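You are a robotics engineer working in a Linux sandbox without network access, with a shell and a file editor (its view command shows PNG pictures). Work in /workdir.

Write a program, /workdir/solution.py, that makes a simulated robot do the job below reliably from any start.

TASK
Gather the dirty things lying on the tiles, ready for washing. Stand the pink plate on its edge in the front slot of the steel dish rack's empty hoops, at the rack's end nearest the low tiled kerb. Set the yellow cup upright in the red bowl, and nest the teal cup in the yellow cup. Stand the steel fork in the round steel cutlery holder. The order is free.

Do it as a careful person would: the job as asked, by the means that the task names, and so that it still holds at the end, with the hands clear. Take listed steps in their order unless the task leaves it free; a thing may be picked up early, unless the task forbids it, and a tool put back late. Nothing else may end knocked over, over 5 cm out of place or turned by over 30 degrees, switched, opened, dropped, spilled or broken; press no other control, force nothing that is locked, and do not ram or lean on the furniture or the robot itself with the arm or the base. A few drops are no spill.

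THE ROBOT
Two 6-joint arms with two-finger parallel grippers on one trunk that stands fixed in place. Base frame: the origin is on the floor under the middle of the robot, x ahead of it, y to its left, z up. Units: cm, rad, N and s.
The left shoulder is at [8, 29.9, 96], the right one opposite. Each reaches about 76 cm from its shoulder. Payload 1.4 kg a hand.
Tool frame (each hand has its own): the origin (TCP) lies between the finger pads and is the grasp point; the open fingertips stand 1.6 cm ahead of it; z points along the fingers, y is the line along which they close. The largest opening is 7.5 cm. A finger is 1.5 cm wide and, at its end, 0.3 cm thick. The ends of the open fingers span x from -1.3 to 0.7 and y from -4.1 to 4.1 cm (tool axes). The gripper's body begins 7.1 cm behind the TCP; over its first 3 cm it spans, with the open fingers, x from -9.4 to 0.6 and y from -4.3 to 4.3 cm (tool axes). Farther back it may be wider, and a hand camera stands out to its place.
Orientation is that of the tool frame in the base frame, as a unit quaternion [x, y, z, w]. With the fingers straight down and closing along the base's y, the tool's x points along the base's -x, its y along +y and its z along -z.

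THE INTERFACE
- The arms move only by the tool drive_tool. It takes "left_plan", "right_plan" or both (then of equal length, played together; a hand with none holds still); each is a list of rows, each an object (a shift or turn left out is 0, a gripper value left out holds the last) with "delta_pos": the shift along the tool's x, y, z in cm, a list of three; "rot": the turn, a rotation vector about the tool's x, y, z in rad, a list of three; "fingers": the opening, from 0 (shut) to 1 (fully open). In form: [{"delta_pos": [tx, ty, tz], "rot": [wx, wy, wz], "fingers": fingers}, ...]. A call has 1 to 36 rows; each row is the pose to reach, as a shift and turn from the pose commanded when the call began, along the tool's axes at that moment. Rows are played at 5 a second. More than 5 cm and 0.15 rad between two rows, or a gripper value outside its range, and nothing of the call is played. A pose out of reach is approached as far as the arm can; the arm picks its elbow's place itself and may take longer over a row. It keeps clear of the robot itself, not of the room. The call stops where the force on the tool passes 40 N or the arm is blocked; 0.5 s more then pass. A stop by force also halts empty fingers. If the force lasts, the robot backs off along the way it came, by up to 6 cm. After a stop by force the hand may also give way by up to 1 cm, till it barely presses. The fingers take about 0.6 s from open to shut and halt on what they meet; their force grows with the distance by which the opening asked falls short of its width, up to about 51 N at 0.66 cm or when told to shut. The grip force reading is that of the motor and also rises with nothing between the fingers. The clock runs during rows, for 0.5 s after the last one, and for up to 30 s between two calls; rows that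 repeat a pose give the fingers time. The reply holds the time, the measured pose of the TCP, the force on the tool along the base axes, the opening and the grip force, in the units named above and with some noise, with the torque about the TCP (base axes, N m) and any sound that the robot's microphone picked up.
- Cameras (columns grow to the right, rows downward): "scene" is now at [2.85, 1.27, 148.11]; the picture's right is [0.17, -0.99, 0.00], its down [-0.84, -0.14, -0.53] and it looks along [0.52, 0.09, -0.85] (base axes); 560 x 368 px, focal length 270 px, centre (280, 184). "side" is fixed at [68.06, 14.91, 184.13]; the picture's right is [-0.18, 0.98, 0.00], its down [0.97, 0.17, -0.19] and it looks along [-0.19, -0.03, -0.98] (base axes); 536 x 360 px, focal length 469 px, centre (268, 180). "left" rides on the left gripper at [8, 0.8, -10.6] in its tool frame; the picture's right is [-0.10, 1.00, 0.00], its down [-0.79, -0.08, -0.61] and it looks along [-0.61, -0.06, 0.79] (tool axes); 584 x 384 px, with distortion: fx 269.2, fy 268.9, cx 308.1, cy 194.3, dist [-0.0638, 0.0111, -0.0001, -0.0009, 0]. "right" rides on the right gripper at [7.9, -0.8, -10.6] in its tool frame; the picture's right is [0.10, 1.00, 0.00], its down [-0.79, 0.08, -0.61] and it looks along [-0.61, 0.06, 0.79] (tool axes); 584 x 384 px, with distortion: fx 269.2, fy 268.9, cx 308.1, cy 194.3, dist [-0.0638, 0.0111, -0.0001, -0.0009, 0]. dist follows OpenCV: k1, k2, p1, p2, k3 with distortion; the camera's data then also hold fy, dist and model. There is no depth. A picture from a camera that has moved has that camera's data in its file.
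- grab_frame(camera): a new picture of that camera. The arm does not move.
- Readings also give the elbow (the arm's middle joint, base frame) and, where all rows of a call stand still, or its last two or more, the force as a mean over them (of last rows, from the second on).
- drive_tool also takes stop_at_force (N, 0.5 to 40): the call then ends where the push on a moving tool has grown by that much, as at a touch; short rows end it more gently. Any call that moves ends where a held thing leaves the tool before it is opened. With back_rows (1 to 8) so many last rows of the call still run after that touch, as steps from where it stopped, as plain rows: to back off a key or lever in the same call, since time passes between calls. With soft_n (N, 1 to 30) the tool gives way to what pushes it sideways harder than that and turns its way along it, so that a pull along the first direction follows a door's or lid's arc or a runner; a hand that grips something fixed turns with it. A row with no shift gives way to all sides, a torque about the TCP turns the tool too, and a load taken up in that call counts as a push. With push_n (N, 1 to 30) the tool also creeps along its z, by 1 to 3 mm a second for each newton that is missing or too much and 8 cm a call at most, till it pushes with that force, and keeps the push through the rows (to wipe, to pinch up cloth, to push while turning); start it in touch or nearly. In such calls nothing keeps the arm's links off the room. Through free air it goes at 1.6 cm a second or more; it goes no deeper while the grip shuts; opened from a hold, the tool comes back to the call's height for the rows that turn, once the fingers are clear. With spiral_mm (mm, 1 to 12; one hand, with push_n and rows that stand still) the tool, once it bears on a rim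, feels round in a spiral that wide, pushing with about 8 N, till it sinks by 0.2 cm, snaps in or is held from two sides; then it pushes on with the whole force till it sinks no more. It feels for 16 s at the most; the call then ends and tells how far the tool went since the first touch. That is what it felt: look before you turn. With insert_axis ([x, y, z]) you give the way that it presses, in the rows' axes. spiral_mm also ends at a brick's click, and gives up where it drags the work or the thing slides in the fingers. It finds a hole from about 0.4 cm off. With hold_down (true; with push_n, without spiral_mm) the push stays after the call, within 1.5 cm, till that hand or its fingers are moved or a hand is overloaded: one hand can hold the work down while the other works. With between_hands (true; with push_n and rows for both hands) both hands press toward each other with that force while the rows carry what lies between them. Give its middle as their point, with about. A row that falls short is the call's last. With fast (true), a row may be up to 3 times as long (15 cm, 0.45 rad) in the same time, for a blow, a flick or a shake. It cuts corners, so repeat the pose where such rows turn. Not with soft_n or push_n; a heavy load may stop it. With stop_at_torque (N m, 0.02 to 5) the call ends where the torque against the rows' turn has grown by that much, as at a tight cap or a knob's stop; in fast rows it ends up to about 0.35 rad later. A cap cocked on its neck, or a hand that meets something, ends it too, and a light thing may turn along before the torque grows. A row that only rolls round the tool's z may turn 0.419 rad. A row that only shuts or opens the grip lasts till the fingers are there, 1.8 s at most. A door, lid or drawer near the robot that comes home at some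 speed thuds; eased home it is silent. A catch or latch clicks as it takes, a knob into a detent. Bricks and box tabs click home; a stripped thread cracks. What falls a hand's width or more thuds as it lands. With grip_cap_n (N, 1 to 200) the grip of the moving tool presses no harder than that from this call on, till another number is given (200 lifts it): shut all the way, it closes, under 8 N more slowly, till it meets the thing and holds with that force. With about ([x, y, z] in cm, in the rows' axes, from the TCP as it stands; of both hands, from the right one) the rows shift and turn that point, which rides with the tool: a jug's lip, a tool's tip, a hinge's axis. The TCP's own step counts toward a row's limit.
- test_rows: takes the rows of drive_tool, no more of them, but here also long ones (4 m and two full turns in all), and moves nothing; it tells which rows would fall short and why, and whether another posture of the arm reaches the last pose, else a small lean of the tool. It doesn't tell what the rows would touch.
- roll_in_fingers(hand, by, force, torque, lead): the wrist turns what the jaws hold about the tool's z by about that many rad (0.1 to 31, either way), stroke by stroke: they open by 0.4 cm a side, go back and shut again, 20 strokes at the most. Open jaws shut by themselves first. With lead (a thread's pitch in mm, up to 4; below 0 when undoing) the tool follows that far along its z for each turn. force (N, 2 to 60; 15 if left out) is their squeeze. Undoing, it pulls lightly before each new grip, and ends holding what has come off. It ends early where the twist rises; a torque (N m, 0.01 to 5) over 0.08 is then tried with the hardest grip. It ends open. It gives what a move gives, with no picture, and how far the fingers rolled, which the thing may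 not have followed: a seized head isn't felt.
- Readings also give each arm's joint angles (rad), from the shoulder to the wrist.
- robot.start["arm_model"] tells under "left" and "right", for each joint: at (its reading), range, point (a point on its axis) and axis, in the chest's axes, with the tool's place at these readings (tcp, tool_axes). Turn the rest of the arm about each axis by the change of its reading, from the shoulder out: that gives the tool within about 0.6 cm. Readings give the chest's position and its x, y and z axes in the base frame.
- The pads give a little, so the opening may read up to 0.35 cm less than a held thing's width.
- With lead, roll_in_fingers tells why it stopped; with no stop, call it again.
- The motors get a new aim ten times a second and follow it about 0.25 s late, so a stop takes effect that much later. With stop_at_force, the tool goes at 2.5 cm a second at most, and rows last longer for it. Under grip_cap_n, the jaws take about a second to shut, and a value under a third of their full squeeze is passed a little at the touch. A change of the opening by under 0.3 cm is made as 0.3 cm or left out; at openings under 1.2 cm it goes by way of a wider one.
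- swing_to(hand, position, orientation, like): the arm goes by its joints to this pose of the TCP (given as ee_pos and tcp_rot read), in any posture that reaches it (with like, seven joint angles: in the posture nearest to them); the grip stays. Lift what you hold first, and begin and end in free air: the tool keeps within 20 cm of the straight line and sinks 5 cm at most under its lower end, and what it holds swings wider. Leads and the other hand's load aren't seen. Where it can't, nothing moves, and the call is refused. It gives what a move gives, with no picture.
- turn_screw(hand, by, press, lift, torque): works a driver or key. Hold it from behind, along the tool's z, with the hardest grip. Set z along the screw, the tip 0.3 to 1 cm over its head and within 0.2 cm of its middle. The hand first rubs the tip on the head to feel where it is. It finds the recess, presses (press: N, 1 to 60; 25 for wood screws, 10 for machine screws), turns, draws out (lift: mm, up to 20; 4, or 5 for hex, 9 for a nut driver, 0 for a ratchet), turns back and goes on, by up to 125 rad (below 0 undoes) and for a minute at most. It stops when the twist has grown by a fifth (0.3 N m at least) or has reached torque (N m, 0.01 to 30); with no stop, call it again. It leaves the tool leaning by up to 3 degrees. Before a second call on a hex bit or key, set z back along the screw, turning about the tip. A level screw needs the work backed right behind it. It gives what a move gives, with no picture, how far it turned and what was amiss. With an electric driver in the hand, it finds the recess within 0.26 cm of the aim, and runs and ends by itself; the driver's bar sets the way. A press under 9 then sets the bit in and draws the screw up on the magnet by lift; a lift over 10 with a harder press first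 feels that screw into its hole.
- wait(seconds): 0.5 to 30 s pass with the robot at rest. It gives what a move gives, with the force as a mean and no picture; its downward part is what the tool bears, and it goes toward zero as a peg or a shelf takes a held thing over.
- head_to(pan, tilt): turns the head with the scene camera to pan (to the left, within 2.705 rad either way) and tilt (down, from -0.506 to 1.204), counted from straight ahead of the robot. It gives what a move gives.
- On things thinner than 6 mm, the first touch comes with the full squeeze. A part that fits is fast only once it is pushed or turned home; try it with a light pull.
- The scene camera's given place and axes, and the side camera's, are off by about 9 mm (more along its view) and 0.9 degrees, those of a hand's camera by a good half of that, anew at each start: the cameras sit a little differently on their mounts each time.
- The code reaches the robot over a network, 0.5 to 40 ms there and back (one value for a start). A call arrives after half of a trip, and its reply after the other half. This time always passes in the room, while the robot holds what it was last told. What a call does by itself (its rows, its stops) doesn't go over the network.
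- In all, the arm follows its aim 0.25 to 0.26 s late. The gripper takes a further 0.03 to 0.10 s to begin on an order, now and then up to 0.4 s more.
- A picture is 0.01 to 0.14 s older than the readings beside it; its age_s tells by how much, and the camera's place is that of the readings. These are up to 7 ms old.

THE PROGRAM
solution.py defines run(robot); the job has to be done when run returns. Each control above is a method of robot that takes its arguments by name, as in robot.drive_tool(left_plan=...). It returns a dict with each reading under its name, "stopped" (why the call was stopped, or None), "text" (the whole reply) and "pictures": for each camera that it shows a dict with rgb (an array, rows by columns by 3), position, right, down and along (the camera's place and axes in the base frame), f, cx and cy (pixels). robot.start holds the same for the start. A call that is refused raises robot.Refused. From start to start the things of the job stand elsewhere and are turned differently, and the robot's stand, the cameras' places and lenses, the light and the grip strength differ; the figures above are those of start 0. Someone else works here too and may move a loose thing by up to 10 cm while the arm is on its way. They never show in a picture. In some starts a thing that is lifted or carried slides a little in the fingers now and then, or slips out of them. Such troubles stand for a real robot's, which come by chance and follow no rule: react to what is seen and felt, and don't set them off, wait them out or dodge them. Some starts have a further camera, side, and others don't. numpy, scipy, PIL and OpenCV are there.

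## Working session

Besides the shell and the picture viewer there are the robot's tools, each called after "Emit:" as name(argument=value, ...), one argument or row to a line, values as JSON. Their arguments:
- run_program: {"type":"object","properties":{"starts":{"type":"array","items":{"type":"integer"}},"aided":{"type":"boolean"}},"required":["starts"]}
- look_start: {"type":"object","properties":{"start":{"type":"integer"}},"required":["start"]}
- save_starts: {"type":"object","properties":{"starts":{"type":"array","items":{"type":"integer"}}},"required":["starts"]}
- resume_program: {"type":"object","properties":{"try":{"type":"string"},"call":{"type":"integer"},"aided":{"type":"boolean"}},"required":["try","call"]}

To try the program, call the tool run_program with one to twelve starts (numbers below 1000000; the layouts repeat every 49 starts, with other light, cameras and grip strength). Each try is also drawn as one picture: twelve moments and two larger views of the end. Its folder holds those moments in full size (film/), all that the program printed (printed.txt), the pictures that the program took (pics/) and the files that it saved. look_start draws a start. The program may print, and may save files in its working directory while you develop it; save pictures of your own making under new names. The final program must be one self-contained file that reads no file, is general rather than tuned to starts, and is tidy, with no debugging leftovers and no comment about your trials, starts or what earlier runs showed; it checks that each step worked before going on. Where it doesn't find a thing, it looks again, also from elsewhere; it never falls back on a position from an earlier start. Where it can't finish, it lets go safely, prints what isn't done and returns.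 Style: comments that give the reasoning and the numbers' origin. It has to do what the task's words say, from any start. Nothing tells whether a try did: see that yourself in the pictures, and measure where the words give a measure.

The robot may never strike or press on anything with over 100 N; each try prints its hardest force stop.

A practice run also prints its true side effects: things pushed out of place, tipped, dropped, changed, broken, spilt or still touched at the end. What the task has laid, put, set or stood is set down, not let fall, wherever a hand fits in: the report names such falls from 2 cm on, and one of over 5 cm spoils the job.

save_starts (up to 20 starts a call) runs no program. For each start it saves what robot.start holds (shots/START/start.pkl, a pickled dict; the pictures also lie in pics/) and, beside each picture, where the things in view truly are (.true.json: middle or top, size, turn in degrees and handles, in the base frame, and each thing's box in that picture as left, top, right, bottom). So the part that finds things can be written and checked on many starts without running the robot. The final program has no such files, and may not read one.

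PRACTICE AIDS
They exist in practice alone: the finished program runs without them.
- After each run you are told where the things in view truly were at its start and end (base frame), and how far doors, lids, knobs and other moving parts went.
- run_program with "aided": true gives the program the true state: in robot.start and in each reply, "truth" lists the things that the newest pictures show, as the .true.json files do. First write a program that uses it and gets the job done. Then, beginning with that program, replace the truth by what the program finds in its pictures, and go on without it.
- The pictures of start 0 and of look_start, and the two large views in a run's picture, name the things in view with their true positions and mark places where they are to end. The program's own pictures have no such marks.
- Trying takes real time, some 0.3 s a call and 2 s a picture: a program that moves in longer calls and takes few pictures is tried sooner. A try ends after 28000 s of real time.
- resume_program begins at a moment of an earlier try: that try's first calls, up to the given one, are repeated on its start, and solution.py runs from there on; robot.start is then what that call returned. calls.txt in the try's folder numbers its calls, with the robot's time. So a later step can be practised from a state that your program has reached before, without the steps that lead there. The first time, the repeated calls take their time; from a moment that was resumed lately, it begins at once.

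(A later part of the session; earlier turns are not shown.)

View /workdir/m0.png

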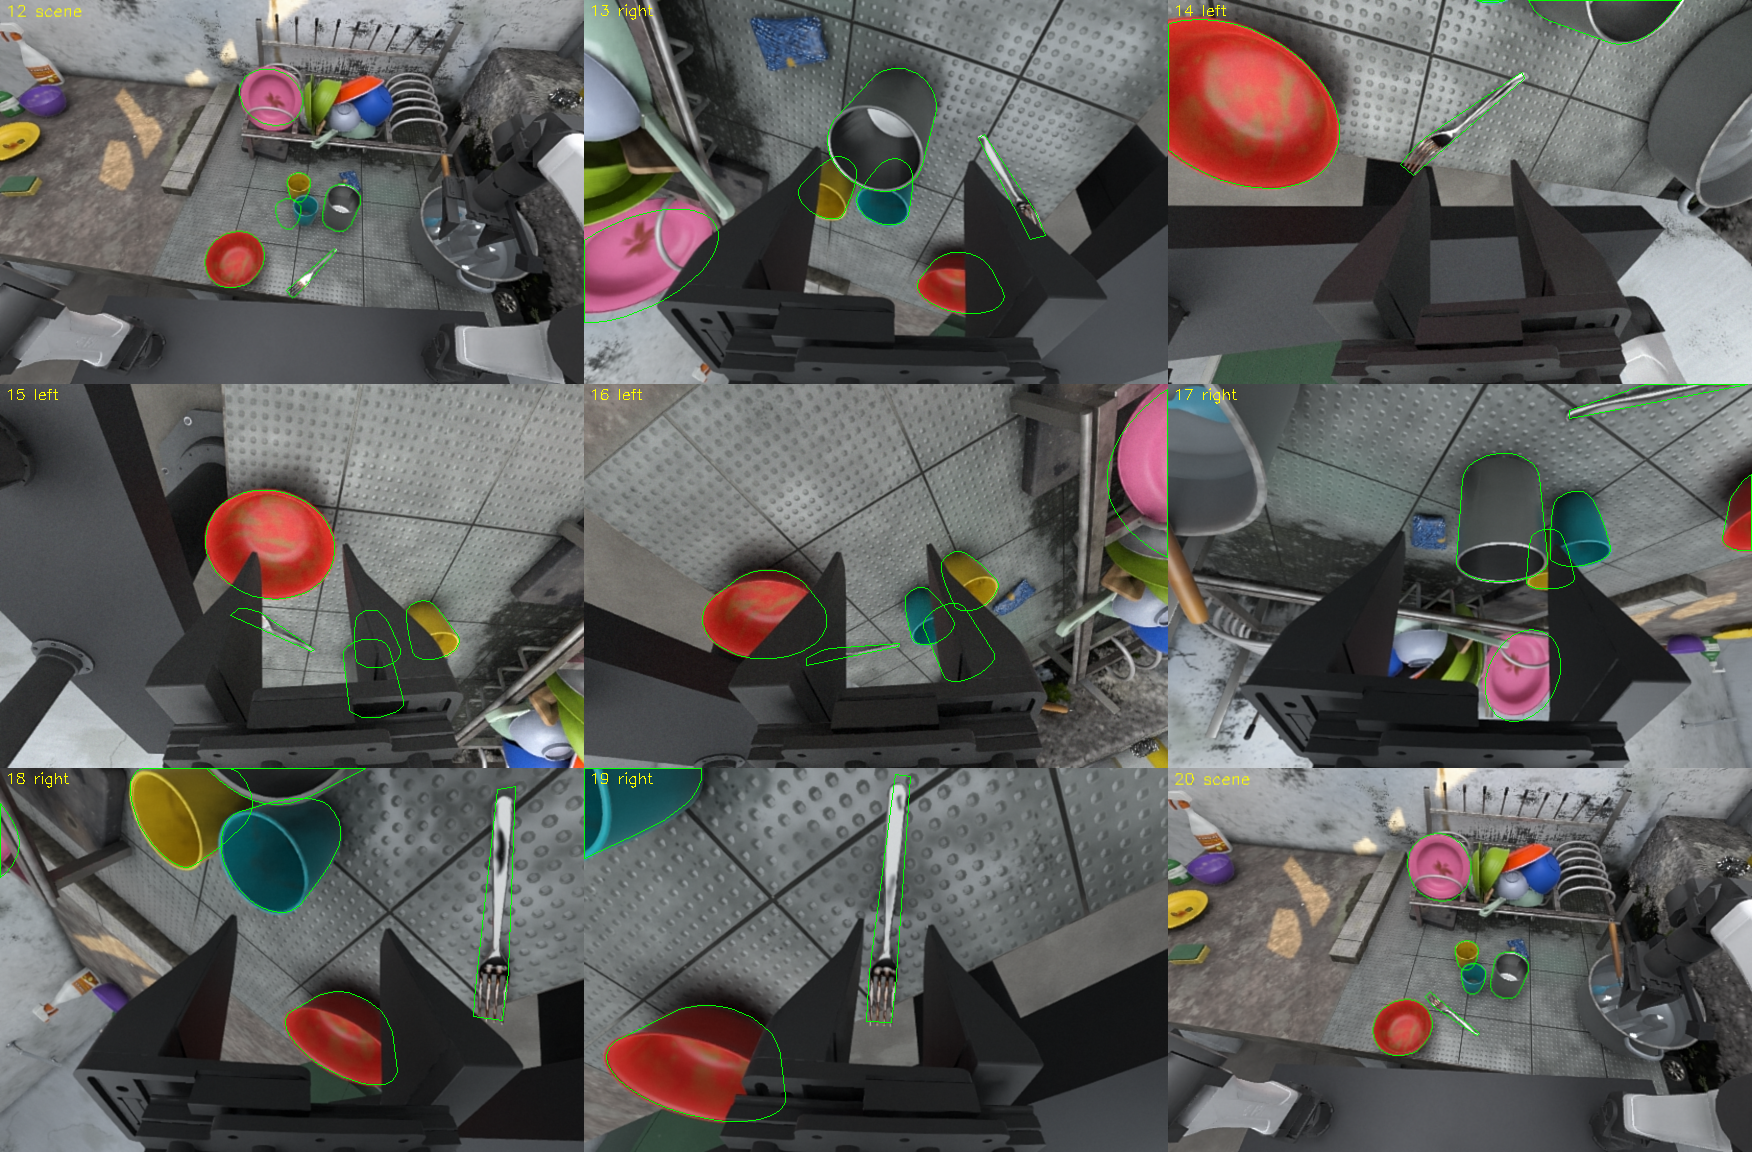

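```bash
cd /workdir && ls && wc -l src/*.py dev/*.py && cat dev/build.sh && cat src/p1_geometry.py src/p2_room.py
```

```text
a.png
b.png
dev
dump.py
m0.png
m1.png
m2.png
m3.png
pics
runs
shots
solution.py
src
start0
t.py
t2.py
   203 src/p1_geometry.py
   187 src/p2_room.py
   143 src/p3_things.py
   105 src/p3b_steel.py
    67 src/p4_space.py
   214 src/p5_arm.py
   222 src/p6_job.py
   428 src/p7_steps.py
    50 dev/base.py
    16 dev/data.py
    82 dev/dbg.py
    38 dev/e_cup.py
    20 dev/e_plate1.py
    40 dev/e_plate2.py
    26 dev/e_push.py
    22 dev/fake.py
    40 dev/lib.py
    12 dev/mont.py
    36 dev/mv.py
    79 dev/reg.py
     5 dev/t2.py
    31 dev/t3.py
     9 dev/t4.py
    22 dev/t_cal.py
    11 dev/t_crop.py
    15 dev/t_crop2.py
     5 dev/t_cupv.py
    14 dev/t_f18.py
    19 dev/t_fit.py
    20 dev/t_fit2.py
    36 dev/t_flex.py
    17 dev/t_flex2.py
    19 dev/t_fork.py
    23 dev/t_fork2.py
    12 dev/t_geom.py
    15 dev/t_hold.py
    10 dev/t_park.py
    14 dev/t_pl.py
    15 dev/t_pl2.py
    42 dev/t_plan.py
    11 dev/t_room.py
    25 dev/t_shape.py
    28 dev/t_shape2.py
    14 dev/t_sp.py
    17 dev/t_steel.py
    23 dev/t_steel2.py
    18 dev/t_v.py
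     9 dev/t_v2.py
    11 dev/t_v3.py
  2540 total
#!/bin/bash
# usage: build.sh [extra files]
cd /workdir; cat src/p[0-9]*.py "$@" > solution.py; python3 -c "import ast;ast.parse(open('solution.py').read())"; wc -l solution.py
import copy
import itertools
import math

import cv2
import numpy as np
from scipy.ndimage import gaussian_filter1d, map_coordinates
from scipy.optimize import least_squares
from scipy.sparse.csgraph import dijkstra
from scipy.spatial.transform import Rotation


class Trouble(Exception):
    """A step did not work out; the message says what was seen or felt."""


# --------------------------------------------------------------------------------------------
# Geometry. Poses are 4 x 4 matrices, lengths are in cm.
# --------------------------------------------------------------------------------------------
DEG = math.pi / 180
UP = np.array([0.0, 0.0, 1.0])


def unit(v):
    return np.asarray(v, float) / np.linalg.norm(v)


def shift(x=0.0, y=0.0, z=0.0):
    pose = np.eye(4)
    pose[:3, 3] = x, y, z
    return pose


def turn(axis, angle):
    """Turn about x (0), y (1) or z (2)."""
    pose = np.eye(4)
    a, b = (axis + 1) % 3, (axis + 2) % 3
    pose[a, a] = pose[b, b] = math.cos(angle)
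    pose[b, a] = math.sin(angle)
    pose[a, b] = -pose[b, a]
    return pose


def twist(six):
    """The pose made of a shift and a rotation vector."""
    pose = shift(*six[:3])
    pose[:3, :3] = cv2.Rodrigues(np.array(six[3:], float))[0]
    return pose


def untwist(pose):
    return np.r_[pose[:3, 3], Rotation.from_matrix(pose[:3, :3]).as_rotvec()]


def inverse(pose):
    back = np.eye(4)
    back[:3, :3] = pose[:3, :3].T
    back[:3, 3] = -pose[:3, :3].T @ pose[:3, 3]
    return back


def carry(pose, points):
    return np.asarray(points, float) @ pose[:3, :3].T + pose[:3, 3]


def apart(a, b):
    """Distance and angle between two poses."""
    cosine = (np.sum(a[:3, :3] * b[:3, :3]) - 1) / 2
    return np.linalg.norm(a[:3, 3] - b[:3, 3]), math.acos(min(1.0, max(-1.0, cosine)))


def nudge(pose, pivot, six):
    """A pose shifted and turned along the room's axes, about a point in its own frame."""
    middle = carry(pose, pivot)
    return shift(*middle) @ twist(six) @ shift(*-middle) @ pose


def between(a, b, count):
    """Evenly spaced poses after a, up to b."""
    step = untwist(inverse(a) @ b)
    return [a @ twist(step * (k + 1) / count) for k in range(count)]


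def circle(radius, z=0.0, count=48):
    angles = np.arange(count) * 2 * math.pi / count
    return np.column_stack([radius * np.cos(angles), radius * np.sin(angles), np.full(count, z)])


def jacobian(function, x, step=1e-4):
    at_x = function(x)
    return np.column_stack([(function(x + step * e) - at_x) / step for e in np.eye(len(x))])


# --------------------------------------------------------------------------------------------
# Arm kinematics, in closed form from the axes in robot.start["arm_model"]: a turning base,
# three parallel joints, a sideways joint and a roll. The left arm counts three joints the
# other way round.
# --------------------------------------------------------------------------------------------
UPPER_ARM, FOREARM, WRIST_LINK, FOREARM_KINK = 26.4, 25.225, 7.4, 0.2405
WRIST_IN_TOOL = np.array([-4.4, 0.0, -16.63])
JOINT_LOW = np.array([-2.583, -1.536, 0.035, -1.536, 0.035, -2.059])
JOINT_HIGH = np.array([3.019, 2.059, 3.054, 1.536, 3.107, 2.059])
FINGERS_DOWN = np.diag([-1.0, 1.0, -1.0, 1.0])
FULL_GAP = 7.5


def links(side, q):
    """Poses of upper arm, forearm, wrist link and tool in the base frame; side is 1 for left."""
    upper = shift(6, 30 * side, 96) @ turn(2, -side * q[0]) @ shift(2) @ turn(1, q[1])
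    fore = upper @ shift(z=UPPER_ARM) @ turn(1, q[2])
    wrist = (fore @ turn(1, -FOREARM_KINK) @ shift(z=FOREARM)
             @ turn(1, q[3] + FOREARM_KINK - math.pi) @ shift(z=-WRIST_LINK))
    tool = (wrist @ turn(0, side * (q[4] - math.pi / 2)) @ turn(2, side * q[5])
            @ FINGERS_DOWN @ shift(*-WRIST_IN_TOOL))
    return upper, fore, wrist, tool


def forward(side, q):
    return links(side, q)[3]


def backward(side, tool):
    """Joint angles for a tool pose, elbow up, or None if it is too far away."""
    x, y, z = carry(tool, WRIST_IN_TOOL) - (6, 30 * side, 96)
    yaw = math.atan2(y, x)
    local = turn(2, -yaw) @ tool @ FINGERS_DOWN
    pitch = math.atan2(local[0, 2], local[2, 2])
    sideways = math.asin(min(1.0, max(-1.0, -local[1, 2])))
    roll = math.atan2(local[1, 0], local[1, 1])
    out = math.hypot(x, y) - 2 + WRIST_LINK * math.sin(pitch)
    up = z + WRIST_LINK * math.cos(pitch)
    cosine = (out ** 2 + up ** 2 - UPPER_ARM ** 2 - FOREARM ** 2) / (2 * UPPER_ARM * FOREARM)
    if abs(cosine) > 1:
        return None
    bend = math.acos(cosine)
    lift = math.atan2(out, up) - math.atan2(FOREARM * math.sin(bend), UPPER_ARM + FOREARM * cosine)
    elbow = bend + FOREARM_KINK
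    return np.array([-side * yaw, lift, elbow, pitch + math.pi - lift - elbow,
                     math.pi / 2 + side * sideways, side * roll])


def slack(q):
    """How far (rad) a posture stays from the joints' ends and from a fully stretched elbow."""
    if q is None:
        return -1.0
    return min((q - JOINT_LOW).min(), (JOINT_HIGH - q).min(), (q[2] - FOREARM_KINK) / 2)


# --------------------------------------------------------------------------------------------
# Pictures
# --------------------------------------------------------------------------------------------
class View:
    """A picture together with its camera's pose."""

    def __init__(self, picture):
        self.rgb = picture["rgb"]
        u, _, v = np.linalg.svd(np.column_stack([picture[k] for k in ("right", "down", "along")]))
        self.pose = shift(*picture["position"])
        self.pose[:3, :3] = u @ v
        self.focal = np.array([picture["f"], picture.get("fy", picture["f"])], float)
        self.centre = np.array([picture["cx"], picture["cy"]], float)
        self.distortion = np.array(picture.get("dist", [0] * 5), float)
        # Logarithmic grey makes contrasts the same under any exposure.
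        self.grey = np.log(cv2.cvtColor(self.rgb, cv2.COLOR_RGB2GRAY).astype(np.float32) + 12)
        self.hsv = cv2.split(cv2.cvtColor(self.rgb.astype(np.float32), cv2.COLOR_RGB2HSV))

    def at(self, pose):
        other = copy.copy(self)
        other.pose = pose
        return other

    def project(self, points):
        """Pixels of points; those behind or far beside the camera land outside the picture."""
        local = (np.asarray(points, float) - self.pose[:3, 3]) @ self.pose[:3, :3]
        depth = np.maximum(local[..., 2], 1e-3)
        x, y = local[..., 0] / depth, local[..., 1] / depth
        k1, k2, p1, p2, k3 = self.distortion
        r2 = np.minimum(x * x + y * y, 2.5)
        gain = 1 + r2 * (k1 + r2 * (k2 + r2 * k3))
        bent = np.stack([x * gain + 2 * p1 * x * y + p2 * (r2 + 2 * x * x),
                         y * gain + 2 * p2 * x * y + p1 * (r2 + 2 * y * y)], -1)
        return np.where(local[..., 2:] > 1, bent * self.focal + self.centre, -999.0)

    def rays(self, pixels):
        (fx, fy), (cx, cy) = self.focal, self.centre
        lens = np.array([[fx, 0, cx], [0, fy, cy], [0, 0, 1]])
        flat = cv2.undistortPoints(np.array(pixels, float).reshape(-1, 1, 2), lens, self.distortion)
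        return np.column_stack([flat[:, 0], np.ones(len(flat))]) @ self.pose[:3, :3].T

    def on_level(self, pixels, z):
        rays, eye = self.rays(pixels), self.pose[:3, 3]
        return eye + rays * ((z - eye[2]) / rays[:, 2:])

    def sample(self, image, points):
        """Values of a float image where the points appear, NaN outside it."""
        return lookup(image, self.project(points))


def lookup(image, pixels):
    flat = pixels.reshape(-1, 2).astype(np.float32)
    padded = np.resize(flat, (-(-len(flat) // 1024), 1024, 2))   # remap wants a modest 2-D map
    values = cv2.remap(image, padded, None, cv2.INTER_LINEAR, borderValue=(np.nan,) * 4)
    return values.reshape(-1, *image.shape[2:])[:len(flat)].reshape(pixels.shape[:-1] + image.shape[2:])


# --------------------------------------------------------------------------------------------
# The washing place. The room frame has its origin on the floor under the plate's slot, x into
# the rack, y toward the kerb and z up. The fixtures' shapes are given in this frame; where the
# frame lies is found in the pictures. Sizes are triangulated from camera views.
# --------------------------------------------------------------------------------------------
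TILES = 75.0                                   # height of the counter
COUNTER_EDGE = -58.0
# Tile joints as (axis they are constant in, that coordinate, from, to).
TILE_JOINTS = [(0, -43.3, -58, 21), (0, -23.3, -58, 21), (1, 4.65, -56, -9),
               (1, -15.35, -56, -9), (1, -35.35, -56, -9), (1, -55.35, -56, -9)]
RAIL_TOP = 88.6                                # the rails that carry the hoops and the plate
HOOP_X = [-2.9, 3.0, 8.4, 13.3, 19.0, 24.4]    # the slot lies between the first two
HOOP_HALF_WIDTH, HOOP_RISE = 8.4, 5.8
FAR_HOOPS = (2.1, -52.0, 0.0)                  # the same hoops again, at the rack's other end


def hoop(x, angles):
    return np.column_stack([np.full(len(angles), x), HOOP_HALF_WIDTH * np.sin(angles),
                            RAIL_TOP + HOOP_RISE * np.cos(angles)])


def joint_marks(view, reach):
    """Finds the dark tile joints within reach (cm) of where the view expects them.

    Returns the marks' rays in the camera's frame, their axes and their true coordinates.
    """
    across = np.arange(-reach - 0.7, reach + 0.71, 0.1)
    along = np.linspace(-1.4, 1.4, 9)
    marks = []
    for axis, place, first, last in TILE_JOINTS:
        stations = np.arange(first, last, 2.5)
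        points = np.full((len(stations), len(along), len(across), 3), TILES)
        points[..., axis] = place + across
        points[..., 1 - axis] = (stations[:, None] + along)[..., None]
        grey = view.sample(view.grey, points)
        depth = np.nan_to_num(np.minimum(grey[..., :-14], grey[..., 14:]) - grey[..., 7:-7], nan=-1)
        # The tiles' dots are dark too, but only a joint is dark all along a station.
        depth = gaussian_filter1d(np.sort(depth, 1)[:, 2:6].mean(1), 1.0, axis=1)
        for profile, station in zip(depth, stations):
            k = profile.argmax()
            if profile[k] > 0.09 and 0 < k < len(profile) - 1:
                weight = np.clip(profile - 0.4 * profile[k], 0, None)
                weight[np.abs(np.arange(len(profile)) - k) > 4] = 0
                point = np.full(3, TILES)
                point[axis], point[1 - axis] = place + np.average(across[7:-7], weights=weight), station
                marks.append((*point, axis, place))
    marks = np.reshape(marks, (-1, 5))
    return carry(inverse(view.pose), marks[:, :3]), marks[:, 3].astype(int), marks[:, 4]


def register(view, prior, guess=np.zeros(6)):
    """Corrects a camera pose of known uncertainty until the tile joints fit.

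    Returns the correction (a twist in the camera's frame), its covariance and how many marks
    agree within a millimetre, counted for the direction of joints that has fewer.
    """
    x, stiffness = np.array(guess, float), np.linalg.inv(prior)
    for reach, scales in ((3.0, (1.0, 0.4)), (1.2, (0.3, 0.12)), (0.6, (0.07,))):
        rays, axes, places = joint_marks(view.at(view.pose @ twist(x)), reach)
        if len(rays) < 8:
            return np.zeros(6), prior, 0

        def misses(x):
            pose = view.pose @ twist(x)
            d = rays @ pose[:3, :3].T
            return pose[axes, 3] + d[np.arange(len(d)), axes] * (TILES - pose[2, 3]) / d[:, 2] - places

        for scale in np.repeat(scales, 5):     # ever less weight for marks that do not fit
            miss, slope = misses(x), jacobian(misses, x)
            weighted = slope.T / (1 + (miss / scale) ** 2) ** 2 / 0.1 ** 2
            information = weighted @ slope + stiffness
            x = x - np.linalg.solve(information, weighted @ miss + stiffness @ x)
    return x, np.linalg.inv(information), np.bincount(axes[np.abs(misses(x)) < 0.1], minlength=2).min()


def tile_matches(view):
    """Poses of the base in the room frame at which the tile joints fit a view in the base frame."""
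    steps = np.arange(-75, 75, 0.25)
    grid = np.stack([*np.meshgrid(steps, steps, indexing="ij"), np.full((len(steps),) * 2, TILES)], -1)
    middle = shift(50)                         # the middle of the arms' working space
    plan = np.nan_to_num(view.sample(view.grey, carry(middle, grid)))
    pattern = np.zeros((2, 121, 121), np.float32)            # 1 cm a cell, origin in the middle
    for axis, place, first, last in TILE_JOINTS:
        pattern[axis, 60 + round(place), 60 + first:60 + last] = 1
    found = []
    for degrees in np.arange(-80, 81, 1.5):    # the robot faces the counter, more or less
        spin = cv2.getRotationMatrix2D((len(steps) / 2,) * 2, -degrees, 1)
        turned, score = cv2.warpAffine(plan, spin, plan.shape), 0
        for axis, image in enumerate((turned, turned.T)):
            smooth = cv2.blur(image, (13, 1))
            before, behind = np.roll(smooth, 3, 0), np.roll(smooth, -3, 0)
            depth = np.minimum(before, behind) - smooth - np.abs(before - behind) / 2
            lines = cv2.dilate(np.clip(depth - 0.04, 0, 0.12), np.ones((7, 1)))[::4, ::4]
            match = cv2.filter2D(lines, -1, pattern[axis], borderType=cv2.BORDER_CONSTANT)
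            score = score + (match.T if axis else match)
        for i, j in np.argwhere(score == cv2.dilate(score, np.ones((9, 9)))):
            found.append((score[i, j], degrees, steps[4 * i], steps[4 * j]))
    return [inverse(middle @ turn(2, degrees * DEG) @ shift(x, y))
            for _, degrees, x, y in sorted(found, reverse=True)[:30]]


def rack_match(view, slop):
    """How well bright wires show where the empty hoops should be, give or take slop (cm)."""
    wires = np.vstack([hoop(x, np.linspace(-0.9, 0.9, 11)) for x in HOOP_X])
    wires = np.vstack([wires, wires + FAR_HOOPS])
    tries = np.array(list(itertools.product(np.arange(-slop, slop + 0.01, 0.4), [-slop, 0, slop], [0])))
    points = wires + tries[:, None]
    wire, before, behind = (view.sample(view.grey, points + (dx, 0, 0)) for dx in (0, -2, 2))
    return np.clip(np.nan_to_num(wire - np.maximum(before, behind)), -0.1, 0.4).mean(1).max()


def scene_prior(pose):
    """Uncertainty of the scene camera's pose: its mount (0.9 cm, 0.9 degrees) and the stand."""
    def with_stand(x):
        return untwist(inverse(pose) @ shift(x[0], x[1]) @ turn(2, x[2]) @ pose)

    slope = jacobian(with_stand, np.zeros(3)) * (3.0, 3.0, 3 * DEG)
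    return slope @ slope.T + np.diag([0.9] * 3 + [0.9 * DEG] * 3) ** 2


def locate_room(view):
    """Returns the scene camera's pose in the room frame and how well the rack matched.

    The tile joints repeat, so several frames fit them; the hoops pick the right one.
    """
    candidates = [view.at(base @ view.pose) for base in tile_matches(view)]
    best = (None, 0.0)
    for placed in sorted(candidates, key=lambda c: -rack_match(c, 2.0))[:8]:
        x, _, agreeing = register(placed, scene_prior(placed.pose))
        match = rack_match(placed.at(placed.pose @ twist(x)), 0.8) * min(1, agreeing / 18)
        if match > best[1]:
            best = (placed.pose @ twist(x), match)
    return best


# --------------------------------------------------------------------------------------------
# The fingers as the hand camera sees them
# --------------------------------------------------------------------------------------------
# Corners of a finger's outline in the tool frame, y counted outward from the pad.
FINGER_OUTLINE = np.array([[0.42, 3.23, -6.9], [0.37, 0.9, -1.0], [0.42, 0.37, 1.68],
                           [0.31, 0.11, 1.70], [-0.87, 0.05, 1.42], [-4.83, 0.29, -2.82]])


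def fit_hand_camera(view, gap):
    """The camera's true pose in the tool frame, from the outline of the open fingers.

    The mount is off by about 5 mm, too much for a thin fork. The view is in the tool frame.
    """
    pieces = list(zip(FINGER_OUTLINE, FINGER_OUTLINE[1:], (10, 10, 2, 4, 12)))
    points = np.vstack([a + np.outer((np.arange(n) + 0.5) / n, b - a) for a, b, n in pieces])
    ways = np.vstack([np.tile(unit(b - a), (n, 1)) for a, b, n in pieces])
    half, mirror = len(points), np.array([1, -1, 1])
    points = points + (0, gap / 2, 0)
    points, ways = np.vstack([points, points * mirror]), np.vstack([ways, -ways * mirror])
    bright = cv2.GaussianBlur(np.log(view.rgb.astype(np.float32).max(2) + 12), (0, 0), 0.8)

    def value(pixels):
        return map_coordinates(bright, [pixels[..., 1], pixels[..., 0]], order=1, mode="nearest")

    def seen(x, points=points):
        return view.at(view.pose @ twist(x)).project(points)

    def outward(x):
        way = seen(x, points + 0.01 * ways) - seen(x)
        return np.column_stack([-way[:, 1], way[:, 0]]) / np.linalg.norm(way, axis=1)[:, None]

    # First slide each dark outline over the picture, then settle on the edges themselves.
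    x = np.zeros(6)
    pixels, normals = seen(x), outward(x)
    slides = np.array(list(itertools.product(range(-36, 37), repeat=2)), float)
    for finger in (slice(0, half), slice(half, None)):
        slid = pixels[finger] + slides[:, None]
        contrast = value(slid + 3 * normals[finger]) - value(slid - 3 * normals[finger])
        pixels[finger] = slid[np.clip(contrast, -0.3, 0.5).mean(1).argmax()]
    x[:3] = least_squares(lambda t: (seen(np.r_[t, 0, 0, 0]) - pixels).ravel(), x[:3]).x
    steps = np.arange(-4, 4.1, 0.25)[:, None, None]
    for _ in range(3):
        normals = outward(x)
        near = seen(x) + steps * normals
        rise = np.exp(value(near + 0.7 * normals)) - np.exp(value(near - 0.7 * normals))
        edges = near[rise.argmax(0), np.arange(len(points))]
        clear = value(edges + 2.5 * normals) - value(edges - 2.5 * normals) > 0.3
        x = least_squares(lambda x: np.r_[((seen(x) - edges) * normals).sum(1) * clear,
                                          x[:3] / 0.5, x[3:] / 0.006], x, loss="soft_l1").x
    return view.pose @ twist(x), clear.mean()
```

```bash
cd /workdir && cat src/p3_things.py src/p3b_steel.py
```

```text
# --------------------------------------------------------------------------------------------
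# The loose things. A thing's frame has its origin in the middle of its underside, z up.
# --------------------------------------------------------------------------------------------
class Thing:
    """Points on its outside, spheres that fill it, and its pose in the room if that is known."""

    def __init__(self, name, points, spheres=None):
        self.name, self.points, self.spheres = name, points, spheres
        self.pose = None


class Round(Thing):
    """A round thing, given by rings (radius, height) and, if it has one, by its colour."""

    def __init__(self, name, rings, hues=None, saturation=None, spheres=None):
        super().__init__(name, np.vstack([circle(radius, z) for radius, z in rings]), spheres)
        self.hues, self.saturation = hues, saturation
        self.radius, self.height = np.max(rings, 0)
        self.middle = np.array([0, 0, self.height / 2])

    def coloured(self, view):
        """Its colour's pixels. The limit is half its usual saturation, so edges come out true."""
        hue, saturation, value = view.hsv
        mask = (((hue - self.hues[0]) % 360 < self.hues[1] - self.hues[0])
                & (saturation > self.saturation) & (value > 35)).astype(np.uint8)
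        return cv2.morphologyEx(mask, cv2.MORPH_OPEN, cv2.getStructuringElement(cv2.MORPH_CROSS, (3, 3)))


def convex_mask(view, points):
    mask = np.zeros(view.grey.shape, np.uint8)
    pixels = view.project(points)
    pixels = pixels[pixels[:, 0] != -999]
    if len(pixels) > 2:
        cv2.fillConvexPoly(mask, cv2.convexHull(np.round(pixels).astype(np.int32)), 1)
    return mask


# How far a pose may be off (shift and turn): on a level surface, or free in the air.
SLIDING = np.array([3.0, 3.0, 0, 0, 0, 0.5])
LOOSE = np.array([2.0, 2.0, 2.0, 0.4, 0.4, 0.4])


def outline(view, thing, pose, count=90):
    """Evenly spaced points on a thing's outline, in its frame, and 1 cm outward there in pixels."""
    pixels = view.project(carry(pose, thing.points))
    ahead = np.flatnonzero(pixels[:, 0] != -999)
    if len(ahead) < 12:
        return None
    corners = thing.points[ahead[cv2.convexHull(pixels[ahead].astype(np.float32), returnPoints=False)[:, 0]]]
    corners = np.vstack([corners, corners[:1]])
    run = np.r_[0, np.cumsum(np.linalg.norm(np.diff(corners, axis=0), axis=1))]
    points = np.column_stack([np.interp(np.arange(count) * run[-1] / count, run, c) for c in corners.T])
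    pixels = view.project(carry(pose, points))
    way = np.roll(pixels, -1, 0) - np.roll(pixels, 1, 0) + 1e-9
    scale = view.focal[0] / np.maximum(carry(inverse(view.pose) @ pose, points)[:, 2], 1)
    return points, way[:, ::-1] * (1, -1) * (scale / np.linalg.norm(way, axis=1))[:, None]


def colour_edges(colour, pixels, outward, reach):
    """How far (cm) outside each pixel the colour ends, NaN if not within reach; and where it goes on."""
    steps = np.linspace(-reach, reach, 41)
    across = lookup(colour, pixels + steps[:, None, None] * outward) - 0.5
    falling = (across[:-1] > 0) & (across[1:] <= 0)
    last, each = 39 - falling[::-1].argmax(0), np.arange(len(pixels))
    inner, outer = across[last, each], across[last + 1, each]
    drop = np.where(falling.any(0), inner - outer, np.nan)
    return steps[last] + inner / drop * reach / 20, across[-1] > 0


def fit_outline(views, thing, pose, spread):
    """Moves a pose until the thing's outline lies on the edge of its colour in all views.

    Stretches that are hidden, or that touch something of the same colour, drop out.
    Returns the pose and the share of the outline that fits, summed over the views.
    """
    colours = [cv2.GaussianBlur(thing.coloured(view).astype(np.float32), (0, 0), 0.7) for view in views]
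    x = np.zeros(6)

    def seen(view, points, x):
        return view.project(carry(nudge(pose, thing.middle, x * spread), points))

    for reach in (3.0, 3.0, 2.0, 2.0, 1.2, 1.2, 0.7, 0.7, 0.7):
        information, pull, share = np.eye(6), -x, 0.0
        for view, colour in zip(views, colours):
            found = outline(view, thing, nudge(pose, thing.middle, x * spread))
            if found is None:
                continue
            points, outward = found
            scale = np.linalg.norm(outward, axis=1)
            miss, beyond = colour_edges(colour, seen(view, points, x), outward, reach)
            share += np.mean(np.abs(miss) < 0.12 + 1 / scale) - 0.5 * beyond.mean()
            # An edge inside the outline may be that of something in front, so it counts for less.
            weight = np.nan_to_num(1 / (1 + (miss / (np.where(miss < 0, 0.25, 0.5) * reach)) ** 2) ** 2)
            slope = jacobian(lambda x: (seen(view, points, x) * outward).sum(1) / scale ** 2, x)
            weighted = slope.T * weight / 0.3 ** 2
            information, pull = information + weighted @ slope, pull + weighted @ np.nan_to_num(miss)
        x = x + np.linalg.solve(information, pull)
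    return nudge(pose, thing.middle, x * spread), share


def on_counter(point):
    """The stretch of counter in front of the rack, where the job's things can be."""
    return COUNTER_EDGE - 3 < point[0] < -9 and -52 < point[1] < 36


def colour_spots(views, thing):
    """Places on the tiles where a patch of the thing's colour shows, the largest first."""
    patches = []
    for view in views:
        _, _, stats, middles = cv2.connectedComponentsWithStats(thing.coloured(view))
        for area, middle in zip(stats[1:, cv2.CC_STAT_AREA], middles[1:]):
            spot = view.on_level(middle, TILES + 0.6 * thing.height)[0]
            size = area * (np.linalg.norm(spot - view.pose[:3, 3]) / view.focal[0]) ** 2
            if size > 3 and on_counter(spot):
                patches.append((size, *spot[:2]))
    spots = []
    for _, *spot in sorted(patches, reverse=True):
        if all(math.dist(spot, other) > 4 for other in spots):
            spots.append(spot)
    return spots[:3]


def best_fit(views, thing, poses, spread):
    return max((fit_outline(views, thing, pose, spread) for pose in poses),
               key=lambda fit: fit[1], default=(None, 0.0))


def tumbled(thing, spot):
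    """Poses to start from for a thing that may have fallen any way round."""
    ways = [(0, 0), (180, 0)] + [(tilt, yaw) for tilt in (40, 85) for yaw in range(0, 360, 45)]
    return [shift(*spot, TILES + 0.6 * thing.height) @ turn(2, yaw * DEG) @ turn(1, tilt * DEG)
            @ shift(*-thing.middle) for tilt, yaw in ways]


CUP_RINGS = [(2.45, 0), (2.8, 1), (3.2, 3), (3.45, 5), (3.72, 8.05)]
BOWL_RINGS = [(3.7, 0), (5.2, 1), (6.0, 2), (6.7, 4), (7.9, 6.5)]
PLATE_RINGS = [(5.5, 0), (10.8, 3.3), (10.75, 3.45)]
HOLDER_RINGS = [(4.9, 0), (4.9, 6), (4.9, 9), (5.0, 11.5)]
CUP_SPHERES = np.array([(0, 0, 2.4, 2.9), (0, 0, 5.3, 3.7)])
PLATE_SPHERES = np.array([(*point, 1.5) for point in circle(9.3, 2.7, 16)]
                         + [(*point, 2.0) for point in circle(5.3, 1.7, 8)])


# Steel has no colour of its own, so the holder and the fork are found by their shapes.
HOLDER_RIM, HOLDER_TOP, HOLDER_FLOOR = 4.8, 86.5, 75.4


def search_holder(view):
    """Finds the holder by its rim, a thin bright ring with darkness inside; returns pose, score."""
    cell = 0.2
    xs, ys = np.arange(COUNTER_EDGE - 3, -11, cell), np.arange(-57, 30, cell)
    grid = np.stack([*np.meshgrid(xs, ys, indexing="ij"), np.full((len(xs), len(ys)), HOLDER_TOP)], -1)
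    plan = view.sample(view.grey, grid)
    tiles = np.median(np.r_[plan[~np.isnan(plan)], 0])

    def moved(offset):
        return cv2.warpAffine(plan, np.array([[1, 0, -offset[1] / cell], [0, 1, -offset[0] / cell]]),
                              plan.shape[::-1], borderValue=np.nan)

    score = np.zeros_like(plan)
    for way in circle(1, count=24):
        rim, inside, outside = (moved(way * (HOLDER_RIM + d)) for d in (0, -0.8, 0.8))
        ring = np.min([rim - inside - 0.1, rim - outside + 0.15, 2 * (tiles - inside)], 0) / 0.3
        score += np.nan_to_num(np.clip(ring, 0, 1) + 0.1 * np.tanh(ring / 3)) / 24
    i, j = np.unravel_index(score.argmax(), score.shape)
    return shift(xs[i], ys[j], TILES), score[i, j]


# The fork's frame: origin on the tiles under its middle, x toward the tines.
FORK_X = (-9.7, -8.5, -5.0, 0.0, 1.5, 4.0, 5.5, 7.5, 9.7)
FORK_HEIGHT = (0.15, 0.2, 0.7, 1.2, 1.25, 0.25, 0.15, 0.8, 2.1)
FORK_WIDTH = (0.9, 1.0, 0.95, 0.55, 0.8, 2.4, 2.5, 2.5, 2.4)


def fork_points(x, across=0.0, beyond=0.0):
    """Points at x along the fork; across runs from -1 to 1 between its edges, beyond adds cm."""
    x, across, beyond = np.broadcast_arrays(x, across, beyond)
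    y = across * np.interp(x, FORK_X, FORK_WIDTH) / 2 + beyond
    return np.stack([x, y, np.interp(x, FORK_X, FORK_HEIGHT)], -1)


FORK_POINTS = fork_points(np.linspace(-9.7, 9.7, 14)[:, None], (-1, 1)).reshape(-1, 3)
FORK_SPHERES = np.array([(*point, 1.2) for point in fork_points(np.linspace(-8.7, 8.7, 9))])


def rust(view):
    """How much each pixel looks like the brown stain on the tines, from 0 to 1."""
    red, green, blue = np.log(view.rgb.astype(np.float32) + 12).transpose(2, 0, 1)
    warm, yellow = red - green, green - blue
    grey = np.hypot(warm, yellow) < 0.2        # the camera's colour cast shows on grey things
    warm, yellow = warm - np.median(warm[grey]), yellow - np.median(yellow[grey])
    return np.clip((warm + yellow / 2 - 0.08) / 0.25, 0, 1) * (yellow > -0.03) * (yellow < 1.5 * warm + 0.05)


def fork_scores(view, stain, poses):
    """How well the picture shows the fork at each pose: (stained tines, handle), each up to 1."""
    def placed(points):
        turned = np.einsum("pij,...j->p...i", poses[:, :3, :3], points)
        return turned + poses[:, :3, 3].reshape(-1, *[1] * (points.ndim - 1), 3)

    def seen(image, points):
        return view.sample(image, placed(points))

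    tines = np.linspace(5.0, 9.0, 6)[:, None]
    around = np.vstack([fork_points(tines, (-1, 1), (-0.5, 0.5)).reshape(-1, 3),
                        fork_points(np.array([[3.0], [10.7]]), np.linspace(-0.8, 0.8, 4)).reshape(-1, 3)])
    stained = (np.nan_to_num(seen(stain, fork_points(tines, np.linspace(-0.8, 0.8, 6)))).mean((1, 2))
               - np.nan_to_num(seen(stain, around)).mean(1))
    # The handle mirrors its surroundings: piece by piece it is brighter or darker than both sides.
    stations = np.linspace(-9.2, 3.4, 15)[:, None]
    middle = np.median(seen(view.grey, fork_points(stations, (-0.6, -0.2, 0.2, 0.6))), -1)
    sides = seen(view.grey, fork_points(stations, (-1, 1), (-0.35, 0.35)))
    eye, spine = view.pose[:3, 3], placed(fork_points(stations[:, 0]))
    behind = eye + (spine - eye) * (eye[2] - TILES) / (eye[2] - spine[..., 2:])
    off_joints = np.min([np.abs(behind[..., axis] - place) for axis, place, _, _ in TILE_JOINTS], 0) > 0.4
    contrast = np.maximum(middle - sides.max(-1), 0.6 * off_joints * (sides.min(-1) - middle))
    return stained, np.nan_to_num(np.tanh(np.maximum(contrast, 0) / 0.25)).mean(1)


def best_fork(view, stain, poses):
    stained, handle = fork_scores(view, stain, np.array(poses))
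    score = np.sqrt(np.maximum(stained, 0)) * handle
    return poses[score.argmax()], score.max()


def search_fork(view, others):
    """Tries every brown patch on the tiles, but on no other thing, as the fork's tines."""
    stain = rust(view)
    for thing in others:
        if thing.pose is not None:
            stain *= 1 - convex_mask(view, carry(thing.pose, thing.points * (1.15, 1.15, 1)))
    patches = cv2.morphologyEx((stain > 0.4).astype(np.uint8), cv2.MORPH_CLOSE, np.ones((3, 3)))
    count, _, stats, middles = cv2.connectedComponentsWithStats(patches)
    fits = [(None, 0.0)]
    for k in range(1, count):
        spot = view.on_level(middles[k], TILES + 0.5)[0]
        size = stats[k, cv2.CC_STAT_AREA] * (np.linalg.norm(spot - view.pose[:3, 3]) / view.focal[0]) ** 2
        if 1 < size < 40 and on_counter(spot + (3, 0, 0)):
            poses = [shift(*spot[:2], TILES) @ turn(2, yaw * DEG) @ shift(-x, y)
                     for yaw in range(0, 360, 3) for x in (5.5, 6.5, 7.5) for y in (-0.4, 0, 0.4)]
            pose, score = best_fork(view, stain, poses)
            for step in (0.2, 0.07):
                moves = itertools.product(np.arange(-2, 3) * step, repeat=3)
                pose, score = best_fork(view, stain, [pose @ shift(2 * x, y) @ turn(2, a / 8) for x, y, a in moves])
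            fits.append((pose, score))
    return max(fits, key=lambda fit: fit[1])
```

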